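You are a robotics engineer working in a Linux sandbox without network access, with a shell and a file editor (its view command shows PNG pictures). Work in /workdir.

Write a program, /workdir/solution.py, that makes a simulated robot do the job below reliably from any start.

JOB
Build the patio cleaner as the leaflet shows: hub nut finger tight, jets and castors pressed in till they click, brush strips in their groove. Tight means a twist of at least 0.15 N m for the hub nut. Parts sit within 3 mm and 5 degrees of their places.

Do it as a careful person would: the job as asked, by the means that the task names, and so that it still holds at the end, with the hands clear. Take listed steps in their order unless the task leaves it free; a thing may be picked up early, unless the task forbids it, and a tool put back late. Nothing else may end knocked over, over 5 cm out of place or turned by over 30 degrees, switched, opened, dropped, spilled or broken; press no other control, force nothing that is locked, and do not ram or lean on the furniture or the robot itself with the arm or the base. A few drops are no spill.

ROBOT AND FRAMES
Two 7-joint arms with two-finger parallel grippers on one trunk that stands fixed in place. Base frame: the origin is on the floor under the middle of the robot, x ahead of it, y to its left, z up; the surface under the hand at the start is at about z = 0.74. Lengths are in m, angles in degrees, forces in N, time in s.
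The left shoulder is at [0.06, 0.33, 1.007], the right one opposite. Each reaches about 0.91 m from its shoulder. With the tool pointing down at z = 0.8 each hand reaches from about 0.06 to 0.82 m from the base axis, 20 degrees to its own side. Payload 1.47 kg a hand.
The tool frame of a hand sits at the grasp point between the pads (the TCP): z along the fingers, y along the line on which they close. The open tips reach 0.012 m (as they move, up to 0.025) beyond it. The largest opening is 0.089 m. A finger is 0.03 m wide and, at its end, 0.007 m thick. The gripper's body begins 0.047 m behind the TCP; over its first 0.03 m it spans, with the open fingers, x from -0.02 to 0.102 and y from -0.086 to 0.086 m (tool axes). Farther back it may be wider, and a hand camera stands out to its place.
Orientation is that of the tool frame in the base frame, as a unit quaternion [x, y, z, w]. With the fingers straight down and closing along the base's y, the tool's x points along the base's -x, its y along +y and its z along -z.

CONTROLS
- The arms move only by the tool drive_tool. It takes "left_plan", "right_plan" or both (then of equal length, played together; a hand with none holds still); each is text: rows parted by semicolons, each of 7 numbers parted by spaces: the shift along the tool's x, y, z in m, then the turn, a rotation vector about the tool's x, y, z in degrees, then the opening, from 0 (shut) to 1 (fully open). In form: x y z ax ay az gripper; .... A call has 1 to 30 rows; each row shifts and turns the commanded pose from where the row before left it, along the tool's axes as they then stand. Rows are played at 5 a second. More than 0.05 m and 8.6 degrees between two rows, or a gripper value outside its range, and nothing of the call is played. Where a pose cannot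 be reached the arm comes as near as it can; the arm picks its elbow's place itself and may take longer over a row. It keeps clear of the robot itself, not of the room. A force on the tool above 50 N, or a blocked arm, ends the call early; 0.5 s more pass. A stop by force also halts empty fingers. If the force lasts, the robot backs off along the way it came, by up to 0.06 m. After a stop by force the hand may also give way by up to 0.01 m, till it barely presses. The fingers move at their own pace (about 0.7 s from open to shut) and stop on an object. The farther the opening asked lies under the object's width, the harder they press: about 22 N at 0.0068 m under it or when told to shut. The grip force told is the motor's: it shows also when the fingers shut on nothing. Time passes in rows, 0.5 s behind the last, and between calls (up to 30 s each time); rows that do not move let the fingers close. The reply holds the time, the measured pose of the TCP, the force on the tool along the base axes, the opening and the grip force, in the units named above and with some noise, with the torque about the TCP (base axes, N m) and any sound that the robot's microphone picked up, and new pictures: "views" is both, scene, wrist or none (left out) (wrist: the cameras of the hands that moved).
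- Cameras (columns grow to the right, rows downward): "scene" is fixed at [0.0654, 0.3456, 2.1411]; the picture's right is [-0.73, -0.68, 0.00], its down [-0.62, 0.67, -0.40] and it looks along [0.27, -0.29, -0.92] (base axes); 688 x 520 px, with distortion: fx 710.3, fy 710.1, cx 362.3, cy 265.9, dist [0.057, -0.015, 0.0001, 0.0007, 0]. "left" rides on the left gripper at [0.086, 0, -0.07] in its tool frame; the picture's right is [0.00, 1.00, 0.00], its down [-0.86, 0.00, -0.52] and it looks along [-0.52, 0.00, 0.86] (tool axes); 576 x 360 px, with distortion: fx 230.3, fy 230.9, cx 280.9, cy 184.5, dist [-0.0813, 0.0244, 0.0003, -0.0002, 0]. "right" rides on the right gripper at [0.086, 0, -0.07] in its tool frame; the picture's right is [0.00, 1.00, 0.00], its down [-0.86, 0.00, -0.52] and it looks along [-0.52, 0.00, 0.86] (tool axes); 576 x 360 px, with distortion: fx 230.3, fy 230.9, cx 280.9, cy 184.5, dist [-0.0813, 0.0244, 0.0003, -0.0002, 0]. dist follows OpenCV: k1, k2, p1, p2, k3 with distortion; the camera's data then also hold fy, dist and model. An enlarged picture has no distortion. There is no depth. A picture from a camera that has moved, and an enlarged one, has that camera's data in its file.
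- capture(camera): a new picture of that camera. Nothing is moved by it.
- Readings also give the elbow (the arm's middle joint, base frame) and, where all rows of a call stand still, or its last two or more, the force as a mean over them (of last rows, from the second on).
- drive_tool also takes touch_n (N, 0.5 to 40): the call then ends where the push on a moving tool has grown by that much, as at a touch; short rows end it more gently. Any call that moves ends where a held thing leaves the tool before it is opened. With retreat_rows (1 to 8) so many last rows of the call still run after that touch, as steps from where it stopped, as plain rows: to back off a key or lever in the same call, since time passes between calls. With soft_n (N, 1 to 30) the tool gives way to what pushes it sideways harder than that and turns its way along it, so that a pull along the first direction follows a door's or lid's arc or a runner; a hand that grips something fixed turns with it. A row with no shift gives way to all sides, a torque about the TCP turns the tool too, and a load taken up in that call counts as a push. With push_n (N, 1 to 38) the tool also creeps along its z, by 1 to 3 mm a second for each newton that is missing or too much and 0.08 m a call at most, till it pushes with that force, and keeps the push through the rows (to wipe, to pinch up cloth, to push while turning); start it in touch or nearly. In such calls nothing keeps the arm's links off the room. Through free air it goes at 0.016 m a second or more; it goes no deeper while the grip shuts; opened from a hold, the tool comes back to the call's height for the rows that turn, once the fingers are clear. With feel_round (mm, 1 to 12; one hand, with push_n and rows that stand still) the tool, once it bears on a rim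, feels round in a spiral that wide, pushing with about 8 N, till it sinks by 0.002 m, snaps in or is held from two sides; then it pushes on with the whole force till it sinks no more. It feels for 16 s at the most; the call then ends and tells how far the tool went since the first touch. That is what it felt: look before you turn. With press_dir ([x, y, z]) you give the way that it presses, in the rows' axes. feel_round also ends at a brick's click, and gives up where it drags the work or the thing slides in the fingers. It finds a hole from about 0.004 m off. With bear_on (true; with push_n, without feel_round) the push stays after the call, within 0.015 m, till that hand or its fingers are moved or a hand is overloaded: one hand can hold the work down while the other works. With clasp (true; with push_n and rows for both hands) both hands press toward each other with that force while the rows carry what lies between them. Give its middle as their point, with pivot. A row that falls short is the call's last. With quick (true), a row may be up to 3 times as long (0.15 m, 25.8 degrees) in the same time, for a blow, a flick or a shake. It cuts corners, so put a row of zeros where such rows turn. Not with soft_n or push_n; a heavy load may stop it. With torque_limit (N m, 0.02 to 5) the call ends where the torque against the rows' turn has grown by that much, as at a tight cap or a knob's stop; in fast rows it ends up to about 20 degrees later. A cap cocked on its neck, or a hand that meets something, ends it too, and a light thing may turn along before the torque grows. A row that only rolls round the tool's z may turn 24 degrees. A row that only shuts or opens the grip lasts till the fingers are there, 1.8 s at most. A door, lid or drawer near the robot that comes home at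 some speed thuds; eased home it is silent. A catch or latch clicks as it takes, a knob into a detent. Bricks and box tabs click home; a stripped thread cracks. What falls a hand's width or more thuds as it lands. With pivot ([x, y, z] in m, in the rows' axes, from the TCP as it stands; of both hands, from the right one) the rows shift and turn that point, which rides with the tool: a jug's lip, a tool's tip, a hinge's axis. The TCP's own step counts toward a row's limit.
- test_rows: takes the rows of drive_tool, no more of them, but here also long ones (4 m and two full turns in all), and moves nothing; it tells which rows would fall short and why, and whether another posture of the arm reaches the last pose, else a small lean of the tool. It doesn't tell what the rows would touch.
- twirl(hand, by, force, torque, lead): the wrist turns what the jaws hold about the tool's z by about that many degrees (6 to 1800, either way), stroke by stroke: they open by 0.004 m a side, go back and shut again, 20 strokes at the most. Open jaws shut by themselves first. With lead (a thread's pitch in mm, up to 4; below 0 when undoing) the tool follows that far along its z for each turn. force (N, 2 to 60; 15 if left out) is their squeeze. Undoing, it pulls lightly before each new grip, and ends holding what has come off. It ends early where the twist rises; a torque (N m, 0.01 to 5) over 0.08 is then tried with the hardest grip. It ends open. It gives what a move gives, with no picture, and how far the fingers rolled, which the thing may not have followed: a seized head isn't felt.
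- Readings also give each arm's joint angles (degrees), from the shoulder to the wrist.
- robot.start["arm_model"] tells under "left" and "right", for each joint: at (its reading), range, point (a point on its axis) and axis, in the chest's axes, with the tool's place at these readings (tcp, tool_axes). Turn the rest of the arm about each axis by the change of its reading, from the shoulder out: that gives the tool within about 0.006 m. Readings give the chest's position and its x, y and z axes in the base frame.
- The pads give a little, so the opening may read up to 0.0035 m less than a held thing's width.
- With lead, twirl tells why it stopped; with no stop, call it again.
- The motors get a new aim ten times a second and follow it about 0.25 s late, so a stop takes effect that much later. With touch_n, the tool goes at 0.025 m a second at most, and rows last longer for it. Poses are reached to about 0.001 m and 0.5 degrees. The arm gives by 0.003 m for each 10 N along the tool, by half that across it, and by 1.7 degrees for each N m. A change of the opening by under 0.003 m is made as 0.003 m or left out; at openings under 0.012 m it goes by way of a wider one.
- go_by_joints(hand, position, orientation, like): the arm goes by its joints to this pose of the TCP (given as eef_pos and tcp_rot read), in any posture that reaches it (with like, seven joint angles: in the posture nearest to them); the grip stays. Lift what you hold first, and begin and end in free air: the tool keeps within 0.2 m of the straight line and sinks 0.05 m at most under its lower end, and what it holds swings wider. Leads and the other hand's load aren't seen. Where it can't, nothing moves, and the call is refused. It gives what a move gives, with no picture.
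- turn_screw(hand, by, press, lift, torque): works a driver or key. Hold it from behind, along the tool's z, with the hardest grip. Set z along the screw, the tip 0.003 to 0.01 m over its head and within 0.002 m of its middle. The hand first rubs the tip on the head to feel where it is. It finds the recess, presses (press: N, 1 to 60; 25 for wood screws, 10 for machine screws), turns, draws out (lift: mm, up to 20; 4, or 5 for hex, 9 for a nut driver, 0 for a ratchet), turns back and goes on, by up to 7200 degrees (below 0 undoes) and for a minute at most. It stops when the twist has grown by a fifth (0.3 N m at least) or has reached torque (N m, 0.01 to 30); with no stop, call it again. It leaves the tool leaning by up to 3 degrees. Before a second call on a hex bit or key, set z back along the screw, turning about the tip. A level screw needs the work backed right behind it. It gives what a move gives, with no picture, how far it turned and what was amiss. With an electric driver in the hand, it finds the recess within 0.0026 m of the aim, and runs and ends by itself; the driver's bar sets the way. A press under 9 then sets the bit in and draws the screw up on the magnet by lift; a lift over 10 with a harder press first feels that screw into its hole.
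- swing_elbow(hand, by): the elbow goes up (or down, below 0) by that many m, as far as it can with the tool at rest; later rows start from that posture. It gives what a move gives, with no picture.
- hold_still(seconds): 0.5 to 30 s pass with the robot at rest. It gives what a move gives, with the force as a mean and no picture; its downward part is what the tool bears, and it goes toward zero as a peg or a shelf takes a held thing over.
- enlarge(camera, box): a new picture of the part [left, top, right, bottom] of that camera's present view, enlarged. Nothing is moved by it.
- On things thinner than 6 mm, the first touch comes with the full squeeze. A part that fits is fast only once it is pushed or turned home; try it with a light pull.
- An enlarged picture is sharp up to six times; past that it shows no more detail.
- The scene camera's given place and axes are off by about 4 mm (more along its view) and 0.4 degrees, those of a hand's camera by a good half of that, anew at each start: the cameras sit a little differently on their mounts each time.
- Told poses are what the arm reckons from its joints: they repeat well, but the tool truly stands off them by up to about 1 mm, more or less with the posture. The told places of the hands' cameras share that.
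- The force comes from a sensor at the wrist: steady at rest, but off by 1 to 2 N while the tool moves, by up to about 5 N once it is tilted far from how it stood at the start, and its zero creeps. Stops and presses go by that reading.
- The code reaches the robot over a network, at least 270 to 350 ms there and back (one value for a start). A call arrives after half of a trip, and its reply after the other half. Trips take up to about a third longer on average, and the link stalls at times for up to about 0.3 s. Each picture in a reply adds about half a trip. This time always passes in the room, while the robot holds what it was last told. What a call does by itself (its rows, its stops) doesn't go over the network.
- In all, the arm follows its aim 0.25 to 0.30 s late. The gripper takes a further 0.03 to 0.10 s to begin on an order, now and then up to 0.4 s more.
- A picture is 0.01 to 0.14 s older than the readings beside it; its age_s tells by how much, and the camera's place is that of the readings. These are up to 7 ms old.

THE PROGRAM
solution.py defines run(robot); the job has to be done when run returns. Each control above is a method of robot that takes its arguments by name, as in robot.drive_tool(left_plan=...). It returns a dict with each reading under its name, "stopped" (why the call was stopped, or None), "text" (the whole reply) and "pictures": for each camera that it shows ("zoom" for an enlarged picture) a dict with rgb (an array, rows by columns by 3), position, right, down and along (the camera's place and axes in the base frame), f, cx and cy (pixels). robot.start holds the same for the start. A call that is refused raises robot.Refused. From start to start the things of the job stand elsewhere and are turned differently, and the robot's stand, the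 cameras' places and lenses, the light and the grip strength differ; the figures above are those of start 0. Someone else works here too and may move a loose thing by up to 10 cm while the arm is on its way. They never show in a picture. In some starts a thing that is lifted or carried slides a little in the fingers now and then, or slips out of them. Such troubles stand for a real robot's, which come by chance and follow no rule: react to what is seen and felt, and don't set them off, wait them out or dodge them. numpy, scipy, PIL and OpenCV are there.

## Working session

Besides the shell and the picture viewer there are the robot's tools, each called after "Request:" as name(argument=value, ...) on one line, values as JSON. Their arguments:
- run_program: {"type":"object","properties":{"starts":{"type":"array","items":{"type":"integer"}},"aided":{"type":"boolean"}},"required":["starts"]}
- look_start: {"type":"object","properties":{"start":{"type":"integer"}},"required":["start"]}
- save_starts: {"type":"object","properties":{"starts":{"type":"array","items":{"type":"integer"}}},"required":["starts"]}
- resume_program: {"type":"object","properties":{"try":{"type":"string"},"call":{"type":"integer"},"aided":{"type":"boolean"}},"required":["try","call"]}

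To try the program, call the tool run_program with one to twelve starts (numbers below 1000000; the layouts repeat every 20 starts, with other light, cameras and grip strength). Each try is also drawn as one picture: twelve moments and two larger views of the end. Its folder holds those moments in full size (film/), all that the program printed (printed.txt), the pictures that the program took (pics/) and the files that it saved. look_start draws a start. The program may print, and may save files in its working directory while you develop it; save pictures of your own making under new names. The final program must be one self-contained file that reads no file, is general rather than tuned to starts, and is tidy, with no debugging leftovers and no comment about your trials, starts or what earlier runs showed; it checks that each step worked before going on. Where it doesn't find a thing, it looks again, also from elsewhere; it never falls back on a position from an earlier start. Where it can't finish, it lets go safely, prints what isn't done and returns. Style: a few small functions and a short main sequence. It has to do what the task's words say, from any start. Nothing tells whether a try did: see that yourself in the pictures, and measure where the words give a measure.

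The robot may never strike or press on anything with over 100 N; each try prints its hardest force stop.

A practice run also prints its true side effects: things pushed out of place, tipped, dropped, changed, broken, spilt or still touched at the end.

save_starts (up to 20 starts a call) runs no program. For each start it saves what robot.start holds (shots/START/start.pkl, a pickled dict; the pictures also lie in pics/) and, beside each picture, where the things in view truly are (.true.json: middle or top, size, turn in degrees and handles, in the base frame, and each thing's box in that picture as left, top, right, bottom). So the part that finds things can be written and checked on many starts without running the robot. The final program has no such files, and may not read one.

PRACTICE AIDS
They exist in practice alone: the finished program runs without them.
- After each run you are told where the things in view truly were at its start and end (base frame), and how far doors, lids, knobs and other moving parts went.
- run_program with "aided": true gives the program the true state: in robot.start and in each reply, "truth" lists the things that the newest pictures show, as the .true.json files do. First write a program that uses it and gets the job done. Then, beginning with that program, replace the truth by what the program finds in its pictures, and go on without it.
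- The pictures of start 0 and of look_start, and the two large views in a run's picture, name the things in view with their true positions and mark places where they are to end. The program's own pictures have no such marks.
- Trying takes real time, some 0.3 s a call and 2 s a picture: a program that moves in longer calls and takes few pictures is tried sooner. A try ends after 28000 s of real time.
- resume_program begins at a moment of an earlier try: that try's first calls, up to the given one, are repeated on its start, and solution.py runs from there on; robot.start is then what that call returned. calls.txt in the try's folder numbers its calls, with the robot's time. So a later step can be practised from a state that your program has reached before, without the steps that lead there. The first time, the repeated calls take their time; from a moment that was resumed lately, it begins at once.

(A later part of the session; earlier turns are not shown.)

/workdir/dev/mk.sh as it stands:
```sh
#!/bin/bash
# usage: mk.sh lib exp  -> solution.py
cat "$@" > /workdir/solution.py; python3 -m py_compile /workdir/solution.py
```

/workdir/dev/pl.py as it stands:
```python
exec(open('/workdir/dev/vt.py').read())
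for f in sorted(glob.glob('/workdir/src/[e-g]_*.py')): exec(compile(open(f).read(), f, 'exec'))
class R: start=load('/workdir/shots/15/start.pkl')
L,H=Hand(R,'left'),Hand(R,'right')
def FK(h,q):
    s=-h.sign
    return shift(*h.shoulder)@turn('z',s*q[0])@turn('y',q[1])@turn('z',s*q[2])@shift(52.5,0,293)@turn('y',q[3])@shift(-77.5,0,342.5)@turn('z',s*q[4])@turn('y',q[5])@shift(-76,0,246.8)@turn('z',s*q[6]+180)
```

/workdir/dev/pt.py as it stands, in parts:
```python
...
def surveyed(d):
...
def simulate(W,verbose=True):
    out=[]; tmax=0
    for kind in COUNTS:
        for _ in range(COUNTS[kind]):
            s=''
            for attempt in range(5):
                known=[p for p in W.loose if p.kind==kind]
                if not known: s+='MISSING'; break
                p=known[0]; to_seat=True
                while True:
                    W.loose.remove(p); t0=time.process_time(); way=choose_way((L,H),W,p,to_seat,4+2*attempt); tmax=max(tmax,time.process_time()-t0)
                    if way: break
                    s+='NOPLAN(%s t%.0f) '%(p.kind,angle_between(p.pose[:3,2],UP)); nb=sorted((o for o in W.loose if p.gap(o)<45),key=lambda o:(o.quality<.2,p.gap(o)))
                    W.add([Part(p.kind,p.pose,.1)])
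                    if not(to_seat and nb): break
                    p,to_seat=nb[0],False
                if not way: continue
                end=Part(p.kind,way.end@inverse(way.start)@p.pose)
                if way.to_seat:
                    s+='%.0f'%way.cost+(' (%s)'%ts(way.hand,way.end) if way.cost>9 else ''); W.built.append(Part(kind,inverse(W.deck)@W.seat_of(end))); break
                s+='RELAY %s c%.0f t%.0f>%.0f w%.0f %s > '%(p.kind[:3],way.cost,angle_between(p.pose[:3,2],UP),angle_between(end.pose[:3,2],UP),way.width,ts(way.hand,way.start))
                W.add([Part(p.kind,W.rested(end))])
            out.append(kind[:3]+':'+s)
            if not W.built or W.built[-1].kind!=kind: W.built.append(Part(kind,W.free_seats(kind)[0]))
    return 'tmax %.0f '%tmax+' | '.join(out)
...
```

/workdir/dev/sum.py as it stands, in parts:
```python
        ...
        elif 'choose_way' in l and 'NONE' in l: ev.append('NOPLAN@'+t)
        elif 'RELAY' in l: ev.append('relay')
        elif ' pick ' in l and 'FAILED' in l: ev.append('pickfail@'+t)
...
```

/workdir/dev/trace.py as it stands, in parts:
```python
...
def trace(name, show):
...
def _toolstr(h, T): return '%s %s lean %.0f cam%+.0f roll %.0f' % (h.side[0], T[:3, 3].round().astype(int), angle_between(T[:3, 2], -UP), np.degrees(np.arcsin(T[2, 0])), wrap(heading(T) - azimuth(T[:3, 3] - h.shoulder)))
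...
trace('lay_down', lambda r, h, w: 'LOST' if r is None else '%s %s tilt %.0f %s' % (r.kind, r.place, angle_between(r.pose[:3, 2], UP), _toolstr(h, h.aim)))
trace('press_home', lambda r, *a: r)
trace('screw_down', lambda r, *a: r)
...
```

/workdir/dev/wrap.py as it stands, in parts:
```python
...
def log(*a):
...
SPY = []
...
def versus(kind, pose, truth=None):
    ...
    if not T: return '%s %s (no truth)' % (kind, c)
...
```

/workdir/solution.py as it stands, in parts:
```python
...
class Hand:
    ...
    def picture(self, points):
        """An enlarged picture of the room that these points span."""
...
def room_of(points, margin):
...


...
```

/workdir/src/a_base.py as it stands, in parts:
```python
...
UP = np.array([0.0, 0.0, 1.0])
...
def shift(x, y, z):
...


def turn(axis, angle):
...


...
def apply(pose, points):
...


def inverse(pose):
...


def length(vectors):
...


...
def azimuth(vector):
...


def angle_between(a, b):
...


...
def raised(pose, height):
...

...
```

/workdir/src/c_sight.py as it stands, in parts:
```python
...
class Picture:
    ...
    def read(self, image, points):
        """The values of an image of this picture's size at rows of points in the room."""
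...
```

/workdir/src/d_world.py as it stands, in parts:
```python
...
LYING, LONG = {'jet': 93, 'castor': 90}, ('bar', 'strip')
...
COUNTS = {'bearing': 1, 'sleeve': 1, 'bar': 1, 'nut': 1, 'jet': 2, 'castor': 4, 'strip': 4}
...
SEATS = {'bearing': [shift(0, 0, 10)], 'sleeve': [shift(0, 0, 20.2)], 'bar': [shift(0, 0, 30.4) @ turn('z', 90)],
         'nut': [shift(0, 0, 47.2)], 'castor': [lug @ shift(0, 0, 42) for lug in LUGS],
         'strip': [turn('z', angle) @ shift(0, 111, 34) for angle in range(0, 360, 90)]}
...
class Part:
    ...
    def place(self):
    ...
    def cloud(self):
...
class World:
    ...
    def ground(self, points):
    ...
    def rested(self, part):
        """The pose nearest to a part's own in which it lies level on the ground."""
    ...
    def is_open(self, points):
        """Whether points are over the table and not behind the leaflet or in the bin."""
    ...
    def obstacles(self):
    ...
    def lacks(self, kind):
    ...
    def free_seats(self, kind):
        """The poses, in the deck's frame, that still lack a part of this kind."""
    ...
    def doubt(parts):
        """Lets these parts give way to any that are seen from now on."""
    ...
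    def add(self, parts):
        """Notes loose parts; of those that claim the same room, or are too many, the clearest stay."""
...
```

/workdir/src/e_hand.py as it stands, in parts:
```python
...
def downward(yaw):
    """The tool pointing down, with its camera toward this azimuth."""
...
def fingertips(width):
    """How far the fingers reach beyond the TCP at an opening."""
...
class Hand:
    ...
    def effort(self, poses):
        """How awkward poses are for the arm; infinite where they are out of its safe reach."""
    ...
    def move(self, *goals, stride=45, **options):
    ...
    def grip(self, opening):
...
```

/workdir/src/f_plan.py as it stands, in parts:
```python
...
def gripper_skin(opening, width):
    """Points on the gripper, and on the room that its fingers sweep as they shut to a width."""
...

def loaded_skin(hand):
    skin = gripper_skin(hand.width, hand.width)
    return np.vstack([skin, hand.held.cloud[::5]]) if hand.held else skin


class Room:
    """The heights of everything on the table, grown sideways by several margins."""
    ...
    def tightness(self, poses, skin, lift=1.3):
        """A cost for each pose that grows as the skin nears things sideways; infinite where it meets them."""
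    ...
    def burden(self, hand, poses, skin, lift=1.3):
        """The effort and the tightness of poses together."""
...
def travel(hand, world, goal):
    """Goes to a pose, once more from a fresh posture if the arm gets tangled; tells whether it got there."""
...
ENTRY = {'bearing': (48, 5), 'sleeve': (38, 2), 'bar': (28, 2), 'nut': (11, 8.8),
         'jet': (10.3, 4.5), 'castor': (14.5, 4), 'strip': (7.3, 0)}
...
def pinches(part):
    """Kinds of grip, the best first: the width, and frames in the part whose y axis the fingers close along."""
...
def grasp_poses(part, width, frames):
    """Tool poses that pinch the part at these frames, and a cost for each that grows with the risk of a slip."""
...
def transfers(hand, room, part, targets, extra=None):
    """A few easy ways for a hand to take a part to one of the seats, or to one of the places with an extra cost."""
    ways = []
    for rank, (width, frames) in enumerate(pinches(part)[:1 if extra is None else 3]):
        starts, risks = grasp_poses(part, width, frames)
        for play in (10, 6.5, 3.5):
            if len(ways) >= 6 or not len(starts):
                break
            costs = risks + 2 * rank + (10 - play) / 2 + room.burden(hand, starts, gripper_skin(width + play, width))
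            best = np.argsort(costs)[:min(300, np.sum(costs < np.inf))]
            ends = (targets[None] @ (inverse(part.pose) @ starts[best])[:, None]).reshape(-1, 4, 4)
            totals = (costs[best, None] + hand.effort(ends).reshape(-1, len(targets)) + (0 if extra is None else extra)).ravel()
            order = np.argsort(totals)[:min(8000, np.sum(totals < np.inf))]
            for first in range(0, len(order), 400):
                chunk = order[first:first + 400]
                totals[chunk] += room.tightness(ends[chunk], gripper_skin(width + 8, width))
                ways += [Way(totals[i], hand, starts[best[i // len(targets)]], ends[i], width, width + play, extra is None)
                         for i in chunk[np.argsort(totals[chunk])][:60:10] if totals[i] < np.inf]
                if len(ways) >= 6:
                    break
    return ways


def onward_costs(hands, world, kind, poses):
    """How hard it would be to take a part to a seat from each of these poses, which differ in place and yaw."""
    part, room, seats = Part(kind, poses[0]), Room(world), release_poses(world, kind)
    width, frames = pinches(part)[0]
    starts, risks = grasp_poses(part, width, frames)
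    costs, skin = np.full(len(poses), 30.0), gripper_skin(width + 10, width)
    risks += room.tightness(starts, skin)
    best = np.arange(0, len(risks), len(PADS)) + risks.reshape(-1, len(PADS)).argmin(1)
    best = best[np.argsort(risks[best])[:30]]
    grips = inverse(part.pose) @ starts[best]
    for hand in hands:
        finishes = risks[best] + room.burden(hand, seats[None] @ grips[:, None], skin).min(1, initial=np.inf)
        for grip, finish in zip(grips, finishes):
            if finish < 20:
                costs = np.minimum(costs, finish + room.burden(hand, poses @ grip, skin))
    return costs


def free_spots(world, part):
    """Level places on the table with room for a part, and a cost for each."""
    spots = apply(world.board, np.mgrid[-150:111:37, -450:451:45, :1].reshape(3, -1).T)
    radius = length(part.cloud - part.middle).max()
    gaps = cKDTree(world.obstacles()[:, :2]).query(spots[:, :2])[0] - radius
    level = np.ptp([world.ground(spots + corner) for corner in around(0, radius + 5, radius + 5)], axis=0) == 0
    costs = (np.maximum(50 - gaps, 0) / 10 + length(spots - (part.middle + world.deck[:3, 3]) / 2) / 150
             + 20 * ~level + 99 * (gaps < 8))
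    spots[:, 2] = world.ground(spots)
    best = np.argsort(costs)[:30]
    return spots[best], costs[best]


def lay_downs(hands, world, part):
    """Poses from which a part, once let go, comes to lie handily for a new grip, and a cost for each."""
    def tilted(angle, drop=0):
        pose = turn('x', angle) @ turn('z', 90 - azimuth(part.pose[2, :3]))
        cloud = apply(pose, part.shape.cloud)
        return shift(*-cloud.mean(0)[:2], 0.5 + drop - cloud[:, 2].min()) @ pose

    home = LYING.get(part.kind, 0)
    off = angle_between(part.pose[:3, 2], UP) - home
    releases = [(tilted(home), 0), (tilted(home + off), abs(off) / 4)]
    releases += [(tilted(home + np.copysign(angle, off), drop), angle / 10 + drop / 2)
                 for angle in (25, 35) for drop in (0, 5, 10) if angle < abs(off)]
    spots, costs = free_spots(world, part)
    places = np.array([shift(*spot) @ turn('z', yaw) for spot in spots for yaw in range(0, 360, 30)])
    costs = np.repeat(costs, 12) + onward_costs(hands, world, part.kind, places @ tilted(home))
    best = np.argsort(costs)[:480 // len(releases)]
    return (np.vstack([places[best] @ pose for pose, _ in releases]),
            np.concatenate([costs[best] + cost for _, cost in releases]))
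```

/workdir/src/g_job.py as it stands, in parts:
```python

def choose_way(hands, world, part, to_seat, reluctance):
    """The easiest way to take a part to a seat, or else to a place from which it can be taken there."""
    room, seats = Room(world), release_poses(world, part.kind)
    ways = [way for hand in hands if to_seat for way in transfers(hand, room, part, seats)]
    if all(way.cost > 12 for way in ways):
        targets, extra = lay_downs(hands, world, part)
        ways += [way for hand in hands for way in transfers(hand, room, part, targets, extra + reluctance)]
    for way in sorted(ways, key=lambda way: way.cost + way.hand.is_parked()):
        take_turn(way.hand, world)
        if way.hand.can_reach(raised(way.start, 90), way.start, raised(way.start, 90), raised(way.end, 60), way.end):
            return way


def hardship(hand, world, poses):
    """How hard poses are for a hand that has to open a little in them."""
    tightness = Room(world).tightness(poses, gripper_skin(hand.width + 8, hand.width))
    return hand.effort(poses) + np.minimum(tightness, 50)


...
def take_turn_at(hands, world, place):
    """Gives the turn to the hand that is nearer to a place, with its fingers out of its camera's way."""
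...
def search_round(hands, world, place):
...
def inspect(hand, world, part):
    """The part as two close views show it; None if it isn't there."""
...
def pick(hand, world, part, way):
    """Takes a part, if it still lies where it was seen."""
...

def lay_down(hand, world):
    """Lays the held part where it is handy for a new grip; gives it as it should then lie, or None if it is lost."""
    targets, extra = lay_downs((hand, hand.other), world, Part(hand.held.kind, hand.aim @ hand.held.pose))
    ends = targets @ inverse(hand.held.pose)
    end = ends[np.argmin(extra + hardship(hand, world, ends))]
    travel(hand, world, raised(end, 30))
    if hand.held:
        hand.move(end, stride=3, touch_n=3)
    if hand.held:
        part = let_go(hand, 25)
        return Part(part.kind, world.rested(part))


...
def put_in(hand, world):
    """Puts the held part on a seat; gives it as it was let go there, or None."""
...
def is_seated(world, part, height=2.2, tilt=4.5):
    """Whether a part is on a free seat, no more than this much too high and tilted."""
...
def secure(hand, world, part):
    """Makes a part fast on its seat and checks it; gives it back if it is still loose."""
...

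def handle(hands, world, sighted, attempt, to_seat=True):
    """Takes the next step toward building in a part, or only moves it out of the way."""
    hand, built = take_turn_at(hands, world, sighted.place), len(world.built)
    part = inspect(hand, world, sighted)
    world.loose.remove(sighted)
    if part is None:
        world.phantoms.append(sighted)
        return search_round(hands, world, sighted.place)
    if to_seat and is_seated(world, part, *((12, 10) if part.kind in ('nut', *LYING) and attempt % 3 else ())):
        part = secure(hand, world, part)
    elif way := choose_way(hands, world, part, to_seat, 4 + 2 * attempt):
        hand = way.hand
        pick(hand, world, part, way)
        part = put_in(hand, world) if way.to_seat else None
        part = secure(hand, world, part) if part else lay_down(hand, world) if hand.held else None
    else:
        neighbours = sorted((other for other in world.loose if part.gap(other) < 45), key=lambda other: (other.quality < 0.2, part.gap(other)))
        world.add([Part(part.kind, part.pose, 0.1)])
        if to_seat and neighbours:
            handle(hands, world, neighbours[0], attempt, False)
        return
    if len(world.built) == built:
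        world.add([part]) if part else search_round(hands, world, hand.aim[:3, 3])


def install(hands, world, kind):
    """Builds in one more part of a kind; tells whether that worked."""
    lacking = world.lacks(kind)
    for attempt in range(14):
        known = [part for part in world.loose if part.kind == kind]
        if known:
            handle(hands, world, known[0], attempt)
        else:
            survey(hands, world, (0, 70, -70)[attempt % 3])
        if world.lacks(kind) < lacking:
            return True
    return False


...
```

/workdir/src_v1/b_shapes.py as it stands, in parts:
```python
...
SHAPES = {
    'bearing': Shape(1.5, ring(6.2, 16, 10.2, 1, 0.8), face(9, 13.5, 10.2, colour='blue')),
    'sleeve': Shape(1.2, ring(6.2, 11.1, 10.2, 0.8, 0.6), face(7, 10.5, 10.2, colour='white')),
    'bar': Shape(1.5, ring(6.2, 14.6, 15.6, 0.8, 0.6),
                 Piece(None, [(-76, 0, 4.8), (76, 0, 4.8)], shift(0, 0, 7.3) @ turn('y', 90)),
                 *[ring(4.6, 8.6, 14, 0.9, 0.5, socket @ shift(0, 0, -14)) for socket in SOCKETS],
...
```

```bash
cd /workdir; cat > /tmp/a.py <<'EOF'
exec(open('/workdir/dev/pt.py').read().split("if __name__")[0])
W=surveyed('/workdir/runs/010_start10'); print(W.deck[:3,3])
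W.loose=[p for p in W.loose if p.kind in('strip',)]
for k in ('bearing','sleeve','bar','nut'): W.built.append(Part(k,SEATS[k][0]))
room=Room(W)
for kind in ('jet','castor'):
    lying=turn('x',LYING[kind]); lying=shift(400,-300,750.5-apply(lying,SHAPES[kind].cloud)[:,2].min())@lying
    p=Part(kind,lying); width,frames=pinches(p)[0]; st,r=grasp_poses(p,width,frames); skin=gripper_skin(width+10,width)
    r=r+room.tightness(st,skin); best=np.arange(0,len(r),15)+r.reshape(-1,15).argmin(1); best=best[np.argsort(r[best])[:30]]
    for i in best[np.argsort([angle_between((inverse(p.pose)@st[i])[:3,2],-UP) for i in best])][:12]:
        g=inverse(p.pose)@st[i]
        print(kind,'risk %.1f'%r[i],'start lean %.0f cam %.0f'%(angle_between(st[i][:3,2],-UP),np.degrees(np.arcsin(st[i][2,0]))),'end lean %.0f cam %.0f'%(angle_between(g[:3,2],-UP),np.degrees(np.arcsin(g[2,0]))),
          [[np.round(room.burden(h,raised(W.deck@np.array([s@turn('z',a) for a in range(0,360,15)]),ENTRY[kind][1])@g,skin).min(),1).item() for s in W.free_seats(kind)] for h in (L,H)])
EOF
OMP_NUM_THREADS=1 python3 /tmp/a.py; grep -E "choose_transfer|line_up" runs/010_start15/log.txt | cut -c1-150 | sed -n 9,24p
```

```text
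[495.   0. 750.]
jet risk 1.6 start lean 70 cam 70 end lean 23 cam -23 [[8.6, 4.8], [8.9, 3.8]]
jet risk inf start lean 70 cam -70 end lean 23 cam 23 [[5.1, 4.1], [4.1, 4.5]]
jet risk 2.2 start lean 60 cam 60 end lean 33 cam -33 [[5.0, 5.6], [5.6, 5.0]]
jet risk inf start lean 60 cam -60 end lean 33 cam 33 [[inf, inf], [inf, inf]]
jet risk inf start lean 61 cam -57 end lean 33 cam 33 [[inf, inf], [inf, inf]]
jet risk inf start lean 50 cam -50 end lean 43 cam 43 [[inf, inf], [inf, inf]]
jet risk 2.2 start lean 50 cam 50 end lean 43 cam -43 [[inf, inf], [inf, inf]]
jet risk inf start lean 52 cam -48 end lean 43 cam 43 [[inf, inf], [inf, inf]]
jet risk 2.2 start lean 40 cam 40 end lean 53 cam -53 [[inf, inf], [inf, inf]]
jet risk 2.2 start lean 40 cam -40 end lean 53 cam 53 [[inf, inf], [inf, inf]]
jet risk inf start lean 42 cam -38 end lean 53 cam 53 [[inf, inf], [inf, inf]]
jet risk 1.6 start lean 30 cam 30 end lean 63 cam -63 [[inf, inf], [inf, inf]]
castor risk 1.0 start lean 70 cam 70 end lean 20 cam -20 [[1.4, 2.1, 1.3, 1.3], [2.1, 1.4, 1.3, 1.3]]
castor risk 1.0 start lean 60 cam 60 end lean 30 cam -30 [[3.1, inf, 3.3, 2.5], [inf, 3.2, 3.0, 3.0]]
castor risk 1.0 start lean 50 cam 50 end lean 40 cam -40 [[6.4, inf, 6.8, 6.1], [inf, 6.3, 6.1, 6.1]]
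castor risk 1.0 start lean 40 cam -40 end lean 50 cam 50 [[14.9, inf, 20.2, inf], [inf, inf, 15.6, 17.2]]
castor risk 1.0 start lean 40 cam 40 end lean 50 cam -50 [[inf, inf, 15.2, inf], [inf, inf, 13.2, 13.0]]
castor risk 1.0 start lean 30 cam -30 end lean 60 cam 60 [[inf, inf, inf, inf], [inf, inf, inf, inf]]
castor risk 1.0 start lean 30 cam 30 end lean 60 cam -60 [[inf, inf, inf, inf], [inf, inf, inf, inf]]
castor risk 0.4 start lean 20 cam -20 end lean 70 cam 70 [[inf, inf, inf, inf], [inf, inf, inf, inf]]
castor risk 0.4 start lean 20 cam 20 end lean 70 cam -70 [[inf, inf, inf, inf], [inf, inf, inf, inf]]
castor risk 0.0 start lean 10 cam 10 end lean 80 cam -80 [[inf, inf, inf, inf], [inf, inf, inf, inf]]
castor risk 2.7 start lean 18 cam 10 end lean 80 cam -80 [[inf, inf, inf, inf], [inf, inf, inf, inf]]
castor risk 2.7 start lean 18 cam -10 end lean 80 cam 80 [[inf, inf, inf, inf], [inf, inf, inf, inf]]
 542.0 choose_transfer z55 #173 [0s] r [ 576 -321  779] lean 50 cam+50 roll 109 w18+10 in hand [-5. -0. 22.]
 566.7 line_up z58 #185 [1s] r [ 461 -187  822] lean 45 cam-45 roll -20
 611.2 choose_transfer z64 #213 [1s] r [ 478 -350  785] lean 30 cam+30 roll -17 w24+10 in hand [-10.    5.5  21.9] RELAY [ 407.3 -500.8  749.5]
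 647.3 choose_transfer z68 #234 [0s] r [ 403 -515  771] lean 30 cam-30 roll -82 w18+10 in hand [-0.  0. 22.]
 673.2 line_up z71 #249 [1s] r [430 -29 826] lean 40 cam+40 roll 6
 718.1 choose_transfer z77 #276 [1s] r [ 570 -378  786] lean 25 cam-19 roll 73 w26+6 in hand [10.   0.  21.9] RELAY [ 341.5 -323.4  763. ]
 772.0 choose_transfer z81 #325 [0s] l [ 314 -325  781] lean 30 cam-30 roll -106 w26+10 in hand [-5.   0.  21.9]
 799.6 line_up z84 #338 [1s] l [ 335 -183  823] lean 60 cam+60 roll -1
 884.2 choose_transfer z90 #379 [0s] r [ 590 -251  775] lean 40 cam+40 roll -17 w26+4 in hand [-10.    0.   21.9]
 924.4 line_up z103 #411 [4s] LOST
 953.1 choose_transfer z107 #422 [1s] NONE
 967.7 choose_transfer z109 #428 [1s] r [ 479 -287  787] lean 33 cam+29 roll 42 w26+10 in hand [-10.    0.   21.9] RELAY [ 329.8 -315.   763. ]
1009.7 choose_transfer z113 #450 [0s] r [ 337 -343  780] lean 50 cam+50 roll 107 w26+10 in hand [-0.  -0.  21.9]
1034.6 line_up z115 #464 [0s] r [360   7 824] lean 42 cam-42 roll -5
1081.8 choose_transfer z121 #492 [0s] r [ 478 -420  787] lean 42 cam+38 roll -100 w26+4 in hand [-10.   -0.   21.9]
1104.0 line_up z123 #502 [0s] r [ 545 -224  814] lean 50 cam-50 roll -75
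```

```bash
cd /workdir; python3 - <<'EOF'
def sub(f, a, b, n=1):
    s=open(f).read(); assert s.count(a)>=1, (f,a); open(f,'w').write(s.replace(a,b) if n==0 else s.replace(a,b,n))
sub('src/f_plan.py', '''def loaded_skin(hand):''', '''def release_skin(width):
    """The room that the gripper needs to let go of a part, less a little where the pads lie on it."""
    return gripper_skin(width + 8, width + 4)


def loaded_skin(hand):''')
sub('src/f_plan.py', "room.tightness(ends[chunk], gripper_skin(width + 8, width))", "room.tightness(ends[chunk], release_skin(width))")
sub('src/f_plan.py', "room.burden(hand, seats[None] @ grips[:, None], skin)", "room.burden(hand, seats[None] @ grips[:, None], release_skin(width))")
sub('src/g_job.py', '''    tightness = Room(world).tightness(poses, gripper_skin(hand.width + 8, hand.width))
    return hand.effort(poses) + np.minimum(tightness, 50)
''', '''    return hand.effort(poses) + np.minimum(Room(world).tightness(poses, release_skin(hand.width)), 50)
''')
sub('/tmp/a.py', "@g,skin)", "@g,release_skin(width))")
EOF
export OMP_NUM_THREADS=1; python3 /tmp/a.py | grep -v "risk inf" | head -16; python3 dev/pt.py '010_start10,010_start1' | tr '|' '\n' | grep -E "jet|cas"
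```

```text
[495.   0. 750.]
jet risk 1.6 start lean 70 cam 70 end lean 23 cam -23 [[3.6, 3.3], [3.9, 2.3]]
jet risk 2.2 start lean 60 cam 60 end lean 33 cam -33 [[3.5, 4.1], [4.1, 3.5]]
jet risk 2.2 start lean 50 cam 50 end lean 43 cam -43 [[11.5, 11.8], [11.8, 11.5]]
jet risk 2.2 start lean 40 cam 40 end lean 53 cam -53 [[inf, inf], [inf, inf]]
jet risk 2.2 start lean 40 cam -40 end lean 53 cam 53 [[13.0, 11.5], [11.6, 13.0]]
jet risk 1.6 start lean 30 cam 30 end lean 63 cam -63 [[inf, inf], [inf, inf]]
castor risk 1.0 start lean 70 cam 70 end lean 20 cam -20 [[1.4, 2.1, 1.3, 1.3], [2.1, 1.4, 1.3, 1.3]]
castor risk 1.0 start lean 60 cam 60 end lean 30 cam -30 [[2.9, inf, 2.9, 2.5], [inf, 3.1, 2.5, 3.0]]
castor risk 1.0 start lean 50 cam 50 end lean 40 cam -40 [[6.1, inf, 5.3, 4.6], [inf, 4.8, 4.6, 4.7]]
castor risk 1.0 start lean 40 cam -40 end lean 50 cam 50 [[9.9, inf, 12.2, 10.3], [inf, 9.9, 10.6, 12.2]]
castor risk 1.0 start lean 40 cam 40 end lean 50 cam -50 [[inf, inf, 10.2, 7.9], [inf, 8.0, 8.2, 8.0]]
castor risk 1.0 start lean 30 cam -30 end lean 60 cam 60 [[18.0, inf, 21.9, 13.1], [inf, 18.0, 18.1, 21.9]]
castor risk 1.0 start lean 30 cam 30 end lean 60 cam -60 [[inf, inf, inf, inf], [inf, inf, inf, inf]]
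castor risk 0.4 start lean 20 cam -20 end lean 70 cam 70 [[inf, inf, inf, 21.5], [inf, inf, 21.4, inf]]
castor risk 0.4 start lean 20 cam 20 end lean 70 cam -70 [[inf, inf, inf, inf], [inf, inf, inf, inf]]
 jet:RELAY jet c41 t93>93 w24 r lean3/+0 roll124 > 17 (l lean33/-33 roll-55) 
 jet:RELAY jet c33 t93>93 w24 r lean3/-0 roll-13 > 16 (l lean33/-33 roll135) 
 cas:16 (r lean50/-50 roll-67) 
 cas:RELAY cas c23 t90>90 w10 r lean0/+0 roll39 > 13 (l lean40/-40 roll99) 
 cas:21 (r lean50/-50 roll-99) 
 cas:0 
 jet:RELAY jet c28 t93>93 w18 r lean0/+0 roll29 > 16 (l lean33/-33 roll-58) 
 jet:RELAY jet c26 t93>93 w18 l lean0/+0 roll-36 > RELAY jet c28 t93>93 w18 l lean0/+0 roll-2 > RELAY jet c30 t93>93 w18 l lean0/+0 roll-2 > RELAY jet c32 t93>93 w18 l lean0/+0 roll-2 > RELAY jet c34 t93>93 w18 l lean0/-0 roll-2 >  
 cas:RELAY cas c22 t98>90 w26 r lean10/-10 roll-23 > 13 (l lean40/-40 roll-53) 
 cas:17 (r lean60/+60 roll68) 
 cas:RELAY cas c27 t90>90 w42 r lean20/-20 roll106 > 13 (l lean40/-40 roll112) 
 cas:RELAY cas c44 t90>90 w10 l lean33/-29 roll90 > 13 (r lean50/-50 roll127) 
```

```bash
cd /workdir; python3 - <<'EOF'
def sub(f, a, b, n=1):
    s=open(f).read(); assert s.count(a)>=1, (f,a); open(f,'w').write(s.replace(a,b) if n==0 else s.replace(a,b,n))
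sub('src/f_plan.py', "best = np.argsort(costs)[:min(300, np.sum(costs < np.inf))]", "best = np.argsort(costs)[:min(120000 // len(targets), np.sum(costs < np.inf))]")
EOF
export OMP_NUM_THREADS=1; time python3 dev/pt.py '009*,010*' | sed -E 's/ \((l|r) lean[^)]*\)//g; s/ (l|r) lean[0-9]+\/[-+][0-9]+ roll-?[0-9]+//g; s/RELAY (jet|cas) /R/g; s/ t9[0-9]>9[03]//g'
```

```text
009_start13 tmax 1 bea:3 | sle:3 | bar:1 | nut:1 | jet:Rc23 w18 > 16 | jet:20 | cas:Rc24 w42 > 13 | cas:Rc29 w42 > 13 | cas:15 | cas:Rc24 w42 > 14 | str:1 | str:1 | str:2 | str:2
010_start1 tmax 1 bea:8 | sle:2 | bar:1 | nut:1 | jet:Rc41 w24 > 17 | jet:Rc33 w24 > 16 | cas:16 | cas:Rc23 w10 > 13 | cas:21 | cas:0 | str:1 | str:2 | str:2 | str:2
010_start10 tmax 1 bea:3 | sle:3 | bar:1 | nut:1 | jet:Rc28 w18 > 16 | jet:Rc26 w18 > Rc28 w18 > Rc30 w18 > Rc32 w18 > Rc34 w18 >  | cas:Rc22 w26 > 13 | cas:17 | cas:Rc27 w42 > 13 | cas:Rc44 w10 > 13 | str:1 | str:2 | str:1 | str:2
010_start15 tmax 1 bea:3 | sle:2 | bar:2 | nut:1 | jet:20 | jet:Rc49 w24 > 18 | cas:26 | cas:Rc27 w26 > 13 | cas:NOPLAN(castor t90) Rc24 w42 > 13 | cas:NOPLAN(castor t90) NOPLAN(castor t90) NOPLAN(castor t90) NOPLAN(castor t90) NOPLAN(castor t90)  | str:RELAY str c23 t91>35 w31 > 0 | str:1 | str:2 | str:2
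010_start16 tmax 1 bea:3 | sle:2 | bar:2 | nut:2 | jet:Rc23 w18 > 16 | jet:17 | cas:Rc39 t131>125 w26 > 13 | cas:Rc20 w26 > 13 | cas:16 | cas:Rc39 w10 > 16 | str:RELAY str c23 t92>35 w31 > 1 | str:1 | str:2 | str:3
010_start2 tmax 1 bea:8 | sle:2 | bar:2 | nut:3 | jet:1 | jet:Rc35 w18 > 17 | cas:18 | cas:Rc24 w26 > 14 | cas:Rc20 w26 > 14 | cas:19 | str:1 | str:2 | str:2 | str:2
010_start3 tmax 1 bea:3 | sle:2 | bar:9 | nut:1 | jet:1 | jet:Rc26 w18 > 16 | cas:Rc22 w26 > 13 | cas:Rc29 w10 > 14 | cas:Rc21 w26 > 14 | cas:Rc28 t102>90 w26 > 15 | str:1 | str:2 | str:3 | str:5
010_start5 tmax 1 bea:3 | sle:2 | bar:2 | nut:1 | jet:Rc37 w24 > 16 | jet:Rc27 w18 > 19 | cas:Rc24 w26 > 13 | cas:19 | cas:0 | cas:Rc27 w10 > 15 | str:1 | str:2 | str:5 | str:7
010_start8 tmax 1 bea:7 | sle:2 | bar:3 | nut:1 | jet:Rc41 w18 > 16 | jet:NOPLAN(jet t93) NOPLAN(jet t93) NOPLAN(jet t93) NOPLAN(jet t93) NOPLAN(jet t93)  | cas:18 | cas:Rc30 w26 > 13 | cas:Rc23 w42 > 13 | cas:Rc32 w42 > 18 | str:1 | str:1 | str:2 | str:2
real	0m52.521s
user	1m21.839s
sys	0m4.699s
```

```bash
cd /workdir; cat > /tmp/a.py <<'EOF'
exec(open('/workdir/dev/pt.py').read().split("if __name__")[0])
_t=transfers; _o=onward_costs
def transfers(hand,room,part,targets,extra=None):
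    r=_t(hand,room,part,targets,extra)
    if part.kind=='jet': print(hand.side,'direct' if extra is None else 'relay',part.place.round(),'az %.0f'%azimuth(part.pose[:3,2]),'low %.1f'%part.cloud[:,2].min(),[round(float(w.cost)) for w in r][:6], r and (r[0].end@inverse(r[0].start)@part.pose)[:3,3].round(), '' if extra is None else 'min extra %.1f'%extra.min())
    return r
W=surveyed('/workdir/runs/010_start10'); COUNTS={k:v for k,v in list(COUNTS.items())[:5]}|{'castor':4}
simulate(W)
EOF
OMP_NUM_THREADS=1 python3 /tmp/a.py | sed -n 9,20p
```

```text
Traceback (most recent call last):
  File "/tmp/a.py", line 8, in <module>
    simulate(W)
    ~~~~~~~~^^^
  File "<string>", line 51, in simulate
  File "/workdir/src/d_world.py", line 128, in add
    if (sum(other.kind == part.kind for other in self.loose) < self.lacks(part.kind)
                                                               ~~~~~~~~~~^^^^^^^^^^^
  File "/workdir/src/d_world.py", line 105, in lacks
    return COUNTS[kind] - sum(part.kind == kind for part in self.built)
           ~~~~~~^^^^^^
KeyError: 'strip'
```

```bash
cd /workdir; sed -i 's/; COUNTS=.*$//' /tmp/a.py; OMP_NUM_THREADS=1 python3 /tmp/a.py | sed -n 7,18p
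```

```text
left relay [ 343. -408.  749.] az 60 low 740.0 [38, 41, 41, 41, 42, 42] [ 422. -315.  759.] min extra 22.3
right relay [ 343. -408.  749.] az 60 low 740.0 [24, 25, 25, 25, 26, 26] [ 422. -315.  759.] min extra 22.3
left direct [ 364. -220.  759.] az -97 low 750.1 [] [] 
right direct [ 364. -220.  759.] az -97 low 750.1 [] [] 
left relay [ 364. -220.  759.] az -97 low 750.1 [26, 26, 26, 26, 26, 26] [ 380. -177.  759.] min extra 24.6
right relay [ 364. -220.  759.] az -97 low 750.1 [26, 27, 27, 27, 27, 27] [ 385. -182.  759.] min extra 24.6
left direct [ 380. -177.  759.] az -60 low 750.0 [] [] 
right direct [ 380. -177.  759.] az -60 low 750.0 [] [] 
left relay [ 380. -177.  759.] az -60 low 750.0 [28, 28, 28, 28, 28, 28] [ 380. -177.  759.] min extra 26.7
right relay [ 380. -177.  759.] az -60 low 750.0 [28, 29, 29, 29, 29, 29] [ 378. -180.  759.] min extra 26.7
left direct [ 380. -177.  759.] az -60 low 750.0 [] [] 
right direct [ 380. -177.  759.] az -60 low 750.0 [] [] 
```

```bash
cd /workdir; cat > /tmp/a.py <<'EOF'
exec(open('/workdir/dev/pt.py').read().split("if __name__")[0])
W=surveyed('/workdir/runs/010_start10')
W.loose=[p for p in W.loose if p.kind in('strip','castor')]
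print([(p.kind,p.place.round()) for p in W.loose], W.leaflet[:3,3])
for k in ('bearing','sleeve','bar','nut'): W.built.append(Part(k,SEATS[k][0]))
kind='jet'; seats=W.free_seats('jet')
lying=turn('x',LYING[kind]); lying=shift(0,0,.5-apply(lying,SHAPES[kind].cloud)[:,2].min())@lying
xs=np.arange(-150,111,37); ys=np.arange(-450,451,45)
for s in seats:
    W.built=W.built[:4]+[Part('jet',s)]
    P=apply(W.board,np.array([(x,y,0) for x in xs for y in ys],float)); P[:,2]=W.ground(P)
    poses=np.array([shift(*p)@turn('z',a)@lying for p in P for a in range(0,360,30)])
    c=onward_costs((L,H),W,kind,np.concatenate([poses[15:16],poses]))[1:].reshape(len(xs),len(ys),12).min(2)
    print('taken',s[:3,3]); print(c.round().astype(int)[::-1,::-1])
EOF
OMP_NUM_THREADS=1 python3 /tmp/a.py
```

```text
[('strip', array([457., 240., 750.])), ('strip', array([519., 240., 751.])), ('strip', array([586., 279., 750.])), ('castor', array([ 633., -179.,  755.])), ('strip', array([395., 240., 750.])), ('castor', array([ 440., -243.,  764.])), ('castor', array([ 605., -384.,  753.])), ('castor', array([817., 293., 753.]))] [717.9   67.89 740.  ]
taken [ 0.  83.1 46. ]
[[23 23 30 30 30 30 23 25 30 30 30 30 30 30 30 30 30 30 30 30 30]
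 [23 24 30 30 30 28 25 30 30 30 30 30 30 30 30 30 30 30 30 30 30]
 [24 24 30 26 30 30 30 30 30 30 24 30 30 30 22 22 22 22 30 21 21]
 [25 25 30 27 30 30 30 30 30 30 30 30 30 22 30 30 30 20 30 20 20]
 [26 26 30 30 30 30 30 30 30 30 30 30 30 21 22 30 30 20 30 20 20]
 [24 21 30 30 30 30 30 28 30 30 30 30 30 20 20 22 20 20 30 20 20]
 [22 21 30 30 30 30 30 21 30 30 30 30 30 20 20 20 20 20 30 20 20]
 [23 21 30 21 21 21 20 20 20 20 20 20 20 20 20 20 20 20 30 20 20]]
taken [ -0.  -83.1  46. ]
[[20 20 30 30 30 30 22 20 30 30 30 30 30 30 30 30 30 30 30 30 30]
 [20 20 30 30 30 21 20 21 30 30 30 30 30 30 30 30 30 30 30 30 30]
 [20 20 30 21 30 30 27 30 30 30 24 30 30 30 22 30 30 22 30 24 27]
 [20 20 30 22 30 30 30 30 30 30 30 30 30 26 30 30 30 21 30 24 25]
 [20 20 30 27 30 30 30 30 30 30 30 30 30 21 21 30 30 21 30 22 26]
 [20 20 30 28 30 30 30 29 30 30 30 30 30 21 21 25 21 21 30 21 24]
 [20 20 30 27 30 30 30 25 30 30 30 30 30 20 21 21 21 21 30 21 22]
 [20 20 30 21 20 20 21 20 20 20 20 20 20 20 20 21 21 21 30 21 23]]
```

```bash
cd /workdir; cat > /tmp/a.py <<'EOF'
exec(open('/workdir/dev/pt.py').read().split("if __name__")[0])
_t=transfers; N=[0]
def transfers(hand,room,part,targets,extra=None):
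    r=_t(hand,room,part,targets,extra)
    if part.kind=='jet' and extra is None and length(part.place[:2]-(380,-177))<3 and N[0]<2:
        N[0]+=1
        width,frames=pinches(part)[0]; st,risks=grasp_poses(part,width,frames)
        c=risks+room.burden(hand,st,gripper_skin(width+10,width)); ok=np.flatnonzero(c<np.inf)
        ends=targets[None]@(inverse(part.pose)@st[ok])[:,None]; e=hand.effort(ends); 
        b=room.burden(hand,ends,release_skin(width)); tot=c[ok,None]+b
        print(hand.side,len(ok),'finite effort',np.isfinite(e).sum(),'finite',np.isfinite(tot).sum(),tot.min(),'rank',((c[ok,None]+e).ravel()<(c[ok,None]+e).ravel()[tot.argmin()]).sum(), 'leans',sorted(set(np.round(angle_between(st[ok][:,:3,2],-UP)).astype(int).tolist())))
    return r
W=surveyed('/workdir/runs/010_start10')
simulate(W)
EOF
OMP_NUM_THREADS=1 python3 /tmp/a.py
```

```text
left 30 finite effort 0 finite 0 inf rank 0 leans [0, 10, 20]
right 70 finite effort 62 finite 0 inf rank 62 leans [0, 10, 20, 30, 40]
```

```bash
cd /workdir; python3 - <<'EOF'
def sub(f, a, b, n=1):
    s=open(f).read(); assert s.count(a)>=1, (f,a); open(f,'w').write(s.replace(a,b) if n==0 else s.replace(a,b,n))
sub('src/f_plan.py', "places @ tilted(home))", "places @ tilted(home, -1.2))")
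sub('src/f_plan.py', "best = np.argsort(costs)[:30]\n    return spots", "best = np.argsort(costs)[:45]\n    return spots")
sub('src/f_plan.py', '''def onward_costs(''', '''def shoves(hand, world, part):
    """Paths for the shut fingers that push a part a little way into the open, and a cost for each."""
    others, paths, costs = cKDTree(world.obstacles()), [], []
    for yaw in range(0, 360, 15):
        ahead = shift(*part.middle) @ turn('z', yaw)
        local = apply(inverse(ahead), part.cloud)
        behind, top = local[np.abs(local[:, 1]) < 17, 0].min(), local[np.abs(local[:, 1]) < 17, 2].max()
        gaps = [others.query(part.cloud[::3] + step * ahead[:3, 0])[0].min() for step in (10, 20, 35)]
        for depth, side in itertools.product((4, 7, 10), (90, -90)):
            tip = ahead @ shift(behind - 11, 0, top - depth + fingertips(0))
            paths.append([tip @ shift(step, 0, 0) @ downward(side) for step in (0, 20, 40)])
            costs.append(-depth / 2 - np.minimum(gaps, 25).sum() / 2 + 50 * ~world.is_open(apply(ahead, [(90, 0, 0)]))[0])
    paths = np.array(paths)
    return paths, costs + Room(world).burden(hand, paths, gripper_skin(0, 0)).mean(1)


def onward_costs(''')
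sub('src/g_job.py', '''def choose_way(hands, world, part, to_seat, reluctance):''', '''def choose_way(hands, world, part, reluctance):''')
sub('src/g_job.py', "for hand in hands if to_seat for way", "for hand in hands for way")
s=open('src/g_job.py').read()
a=s.index('def handle('); b=s.index('def install(')
s=s[:a]+'''def fetch(hand, world, part, way):
    """Picks a part up and takes it to a seat or to a handier place; gives it as it then lies, if that is known."""
    pick(hand, world, part, way)
    if not hand.held:
        world.doubt([part])
        return part
    seated = way.to_seat and put_in(hand, world)
    return secure(hand, world, seated) if seated else hand.held and lay_down(hand, world)


def handle(hands, world, sighted, attempt):
    """Takes the next step toward building in a part."""
    hand, lacking = take_turn_at(hands, world, sighted.place), world.lacks(sighted.kind)
    part = inspect(hand, world, sighted)
    world.loose.remove(sighted)
    if part is None:
        world.phantoms.append(sighted)
        return search_round(hands, world, sighted.place)
    if is_seated(world, part, *((12, 10) if part.kind in ('nut', *LYING) and attempt % 3 else ())):
        part = secure(hand, world, part)
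    elif way := choose_way(hands, world, part, 4 + 2 * attempt):
        hand, part = way.hand, fetch(way.hand, world, part, way)
    else:
        part = shove(hand, world, part)
    if world.lacks(sighted.kind) == lacking:
        world.add([part] if part else [])
        if not part or part.quality < 0.4:
            search_round(hands, world, part.place if part else hand.aim[:3, 3])


'''+s[b:]
s=s.replace('''def lay_down(hand, world):''','''def shove(hand, world, part):
    """Pushes a part that can't be gripped where it is; gives it as it should then lie."""
    paths, costs = shoves(hand, world, part)
    start, _, end = paths[costs.argmin()]
    hand.grip(0)
    if costs.min() == np.inf or not travel(hand, world, raised(start, 35)):
        return Part(part.kind, part.pose, 0.1)
    if hand.move(start, stride=4, touch_n=3):
        hand.move(end, stride=4, touch_n=6)
    pushed = (hand.aim - start)[:3, 3] * (0.9, 0.9, 0)
    hand.move(raised(hand.aim, 40))
    hand.setbacks.append(start)
    return Part(part.kind, shift(*pushed) @ part.pose)


def lay_down(hand, world):''')
open('src/g_job.py','w').write(s)
s=open('dev/pt.py').read()
a=s.index("                p=known[0]; to_seat=True"); b=s.index("                end=Part(")
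s=s[:a]+'''                p=known[0]; W.loose.remove(p); t0=time.process_time(); way=choose_way((L,H),W,p,4+2*attempt); tmax=max(tmax,time.process_time()-t0)
                if not way:
                    h=min((L,H),key=lambda h:length(p.place-h.shoulder)); paths,c=shoves(h,W,p); st,_,en=paths[c.argmin()]; d=(en-st)[:3,3]
                    s+='SHOVE(%s t%.0f at %s c%.0f az%.0f tip%.0f) '%(p.kind,angle_between(p.pose[:3,2],UP),apply(inverse(W.board),p.place).round(),c.min(),azimuth(d),st[2,3]-fingertips(0))
                    q=Part(p.kind,shift(*d*.9)@p.pose); W.add([Part(p.kind,W.rested(q) if c.min()<np.inf else p.pose)]); continue
'''+s[b:]
open('dev/pt.py','w').write(s)
EOF
export OMP_NUM_THREADS=1; time python3 dev/pt.py '009*,010*' | sed -E 's/ \((l|r) lean[^)]*\)//g; s/ (l|r) lean[0-9]+\/[-+][0-9]+ roll-?[0-9]+//g; s/RELAY (jet|cas) /R/g; s/ t9[0-9]>9[03]//g'
```

```text
009_start13 tmax 1 bea:3 | sle:3 | bar:1 | nut:1 | jet:Rc24 w18 > 16 | jet:20 | cas:Rc26 w42 > 13 | cas:Rc31 w42 > 13 | cas:15 | cas:Rc25 w42 > 14 | str:1 | str:1 | str:2 | str:2
010_start1 tmax 1 bea:8 | sle:2 | bar:1 | nut:1 | jet:Rc42 w24 > 17 | jet:Rc33 w24 > 17 | cas:16 | cas:Rc25 w10 > 13 | cas:21 | cas:0 | str:1 | str:2 | str:2 | str:2
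010_start10 tmax 1 bea:3 | sle:3 | bar:1 | nut:1 | jet:Rc28 w18 > 16 | jet:Rc28 w18 > 17 | cas:Rc25 w26 > 13 | cas:17 | cas:Rc28 w42 > 13 | cas:Rc49 w10 > 13 | str:1 | str:2 | str:2 | str:2
010_start15 tmax 1 bea:3 | sle:2 | bar:2 | nut:1 | jet:20 | jet:Rc49 w24 > 18 | cas:26 | cas:Rc29 w26 > 13 | cas:SHOVE(castor t90 at [  33. -196.   13.] c-11 az105 tip769) Rc27 w26 > 14 | cas:Rc26 w42 > 14 | str:RELAY str c23 t91>35 w31 > 0 | str:1 | str:2 | str:2
010_start16 tmax 1 bea:3 | sle:2 | bar:2 | nut:2 | jet:Rc23 w18 > 16 | jet:17 | cas:Rc41 t131>125 w26 > 13 | cas:Rc22 w26 > 13 | cas:16 | cas:Rc41 w10 > 16 | str:RELAY str c23 t92>35 w31 > 1 | str:1 | str:2 | str:3
010_start2 tmax 1 bea:8 | sle:2 | bar:2 | nut:3 | jet:1 | jet:Rc34 w18 > 16 | cas:18 | cas:25 | cas:Rc21 w26 > 14 | cas:19 | str:1 | str:2 | str:2 | str:2
010_start3 tmax 1 bea:3 | sle:2 | bar:9 | nut:1 | jet:1 | jet:Rc26 w18 > 16 | cas:Rc23 w26 > 14 | cas:Rc29 w10 > 14 | cas:Rc22 w26 > 14 | cas:Rc30 t102>90 w26 > 15 | str:1 | str:2 | str:3 | str:5
010_start5 tmax 1 bea:3 | sle:2 | bar:2 | nut:1 | jet:Rc38 w24 > 16 | jet:Rc27 w18 > 19 | cas:Rc25 w26 > 13 | cas:19 | cas:0 | cas:Rc29 w10 > 16 | str:1 | str:2 | str:5 | str:7
010_start8 tmax 1 bea:7 | sle:2 | bar:3 | nut:1 | jet:Rc41 w18 > 16 | jet:SHOVE(jet t93 at [ -26. -265.    9.] c-30 az180 tip764) 20 | cas:18 | cas:Rc32 w26 > 13 | cas:Rc25 w42 > 13 | cas:Rc37 w42 > 14 | str:1 | str:2 | str:2 | str:2
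real	0m47.968s
user	1m19.686s
sys	0m4.521s
```

```bash
cd /workdir; python3 - <<'EOF'
def sub(f, a, b, n=1):
    s=open(f).read(); assert s.count(a)>=1, (f,a); open(f,'w').write(s.replace(a,b) if n==0 else s.replace(a,b,n))
sub('dev/trace.py', "trace('press_home'", """trace('shove', lambda r, h, w, p: '%s from %s by %s q%.1f' % (p.kind, p.place, r.place - p.place, r.quality))
_let_go = let_go
def let_go(hand, back=0):
    if not back or hand.held.kind not in ('strip', 'bearing'): return _let_go(hand, back)
    part, hand.held = Part(hand.held.kind, hand.aim @ hand.held.pose), None
    def snap_(tag):
        aim = hand.aim; hand.picture(room_of(part.cloud, 15)); hand.aim = aim
        log('  release', tag, 'z%d' % SPY[0].k, _toolstr(hand, hand.pose), 'w%.1f' % hand.width, versus(part.kind, part.pose))
    snap_('before'); hand.grip(hand.width + 8); snap_('opened')
    clear = hand.aim @ shift(0, 0, -back)
    hand.move(clear, raised(clear, 15), stride=6); snap_('back')
    hand.move(raised(hand.aim, 40))
    return part
trace('press_home'""")
sub('dev/sum.py', "        elif 'RELAY' in l", "        elif ' shove ' in l: ev.append('SHOVE@'+t)\n        elif 'RELAY' in l")
EOF
dev/mk.sh src/[a-g]_*.py dev/wrap.py dev/trace.py; python3 - <<'EOF'
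import ast,builtins
src=open('/workdir/solution.py').read(); t=ast.parse(src)
import symtable
top=symtable.symtable(src,'s','exec'); G={s.get_name() for s in top.get_symbols() if s.is_assigned() or s.is_imported() or s.is_namespace()}
def walk(tb):
    for s in tb.get_symbols():
        if s.is_global() and s.is_referenced() and s.get_name() not in G and not hasattr(builtins,s.get_name()): print('undefined',s.get_name(),'in',tb.get_name())
    for c in tb.get_children(): walk(c)
walk(top)
EOF
```

```text
(no output)
```

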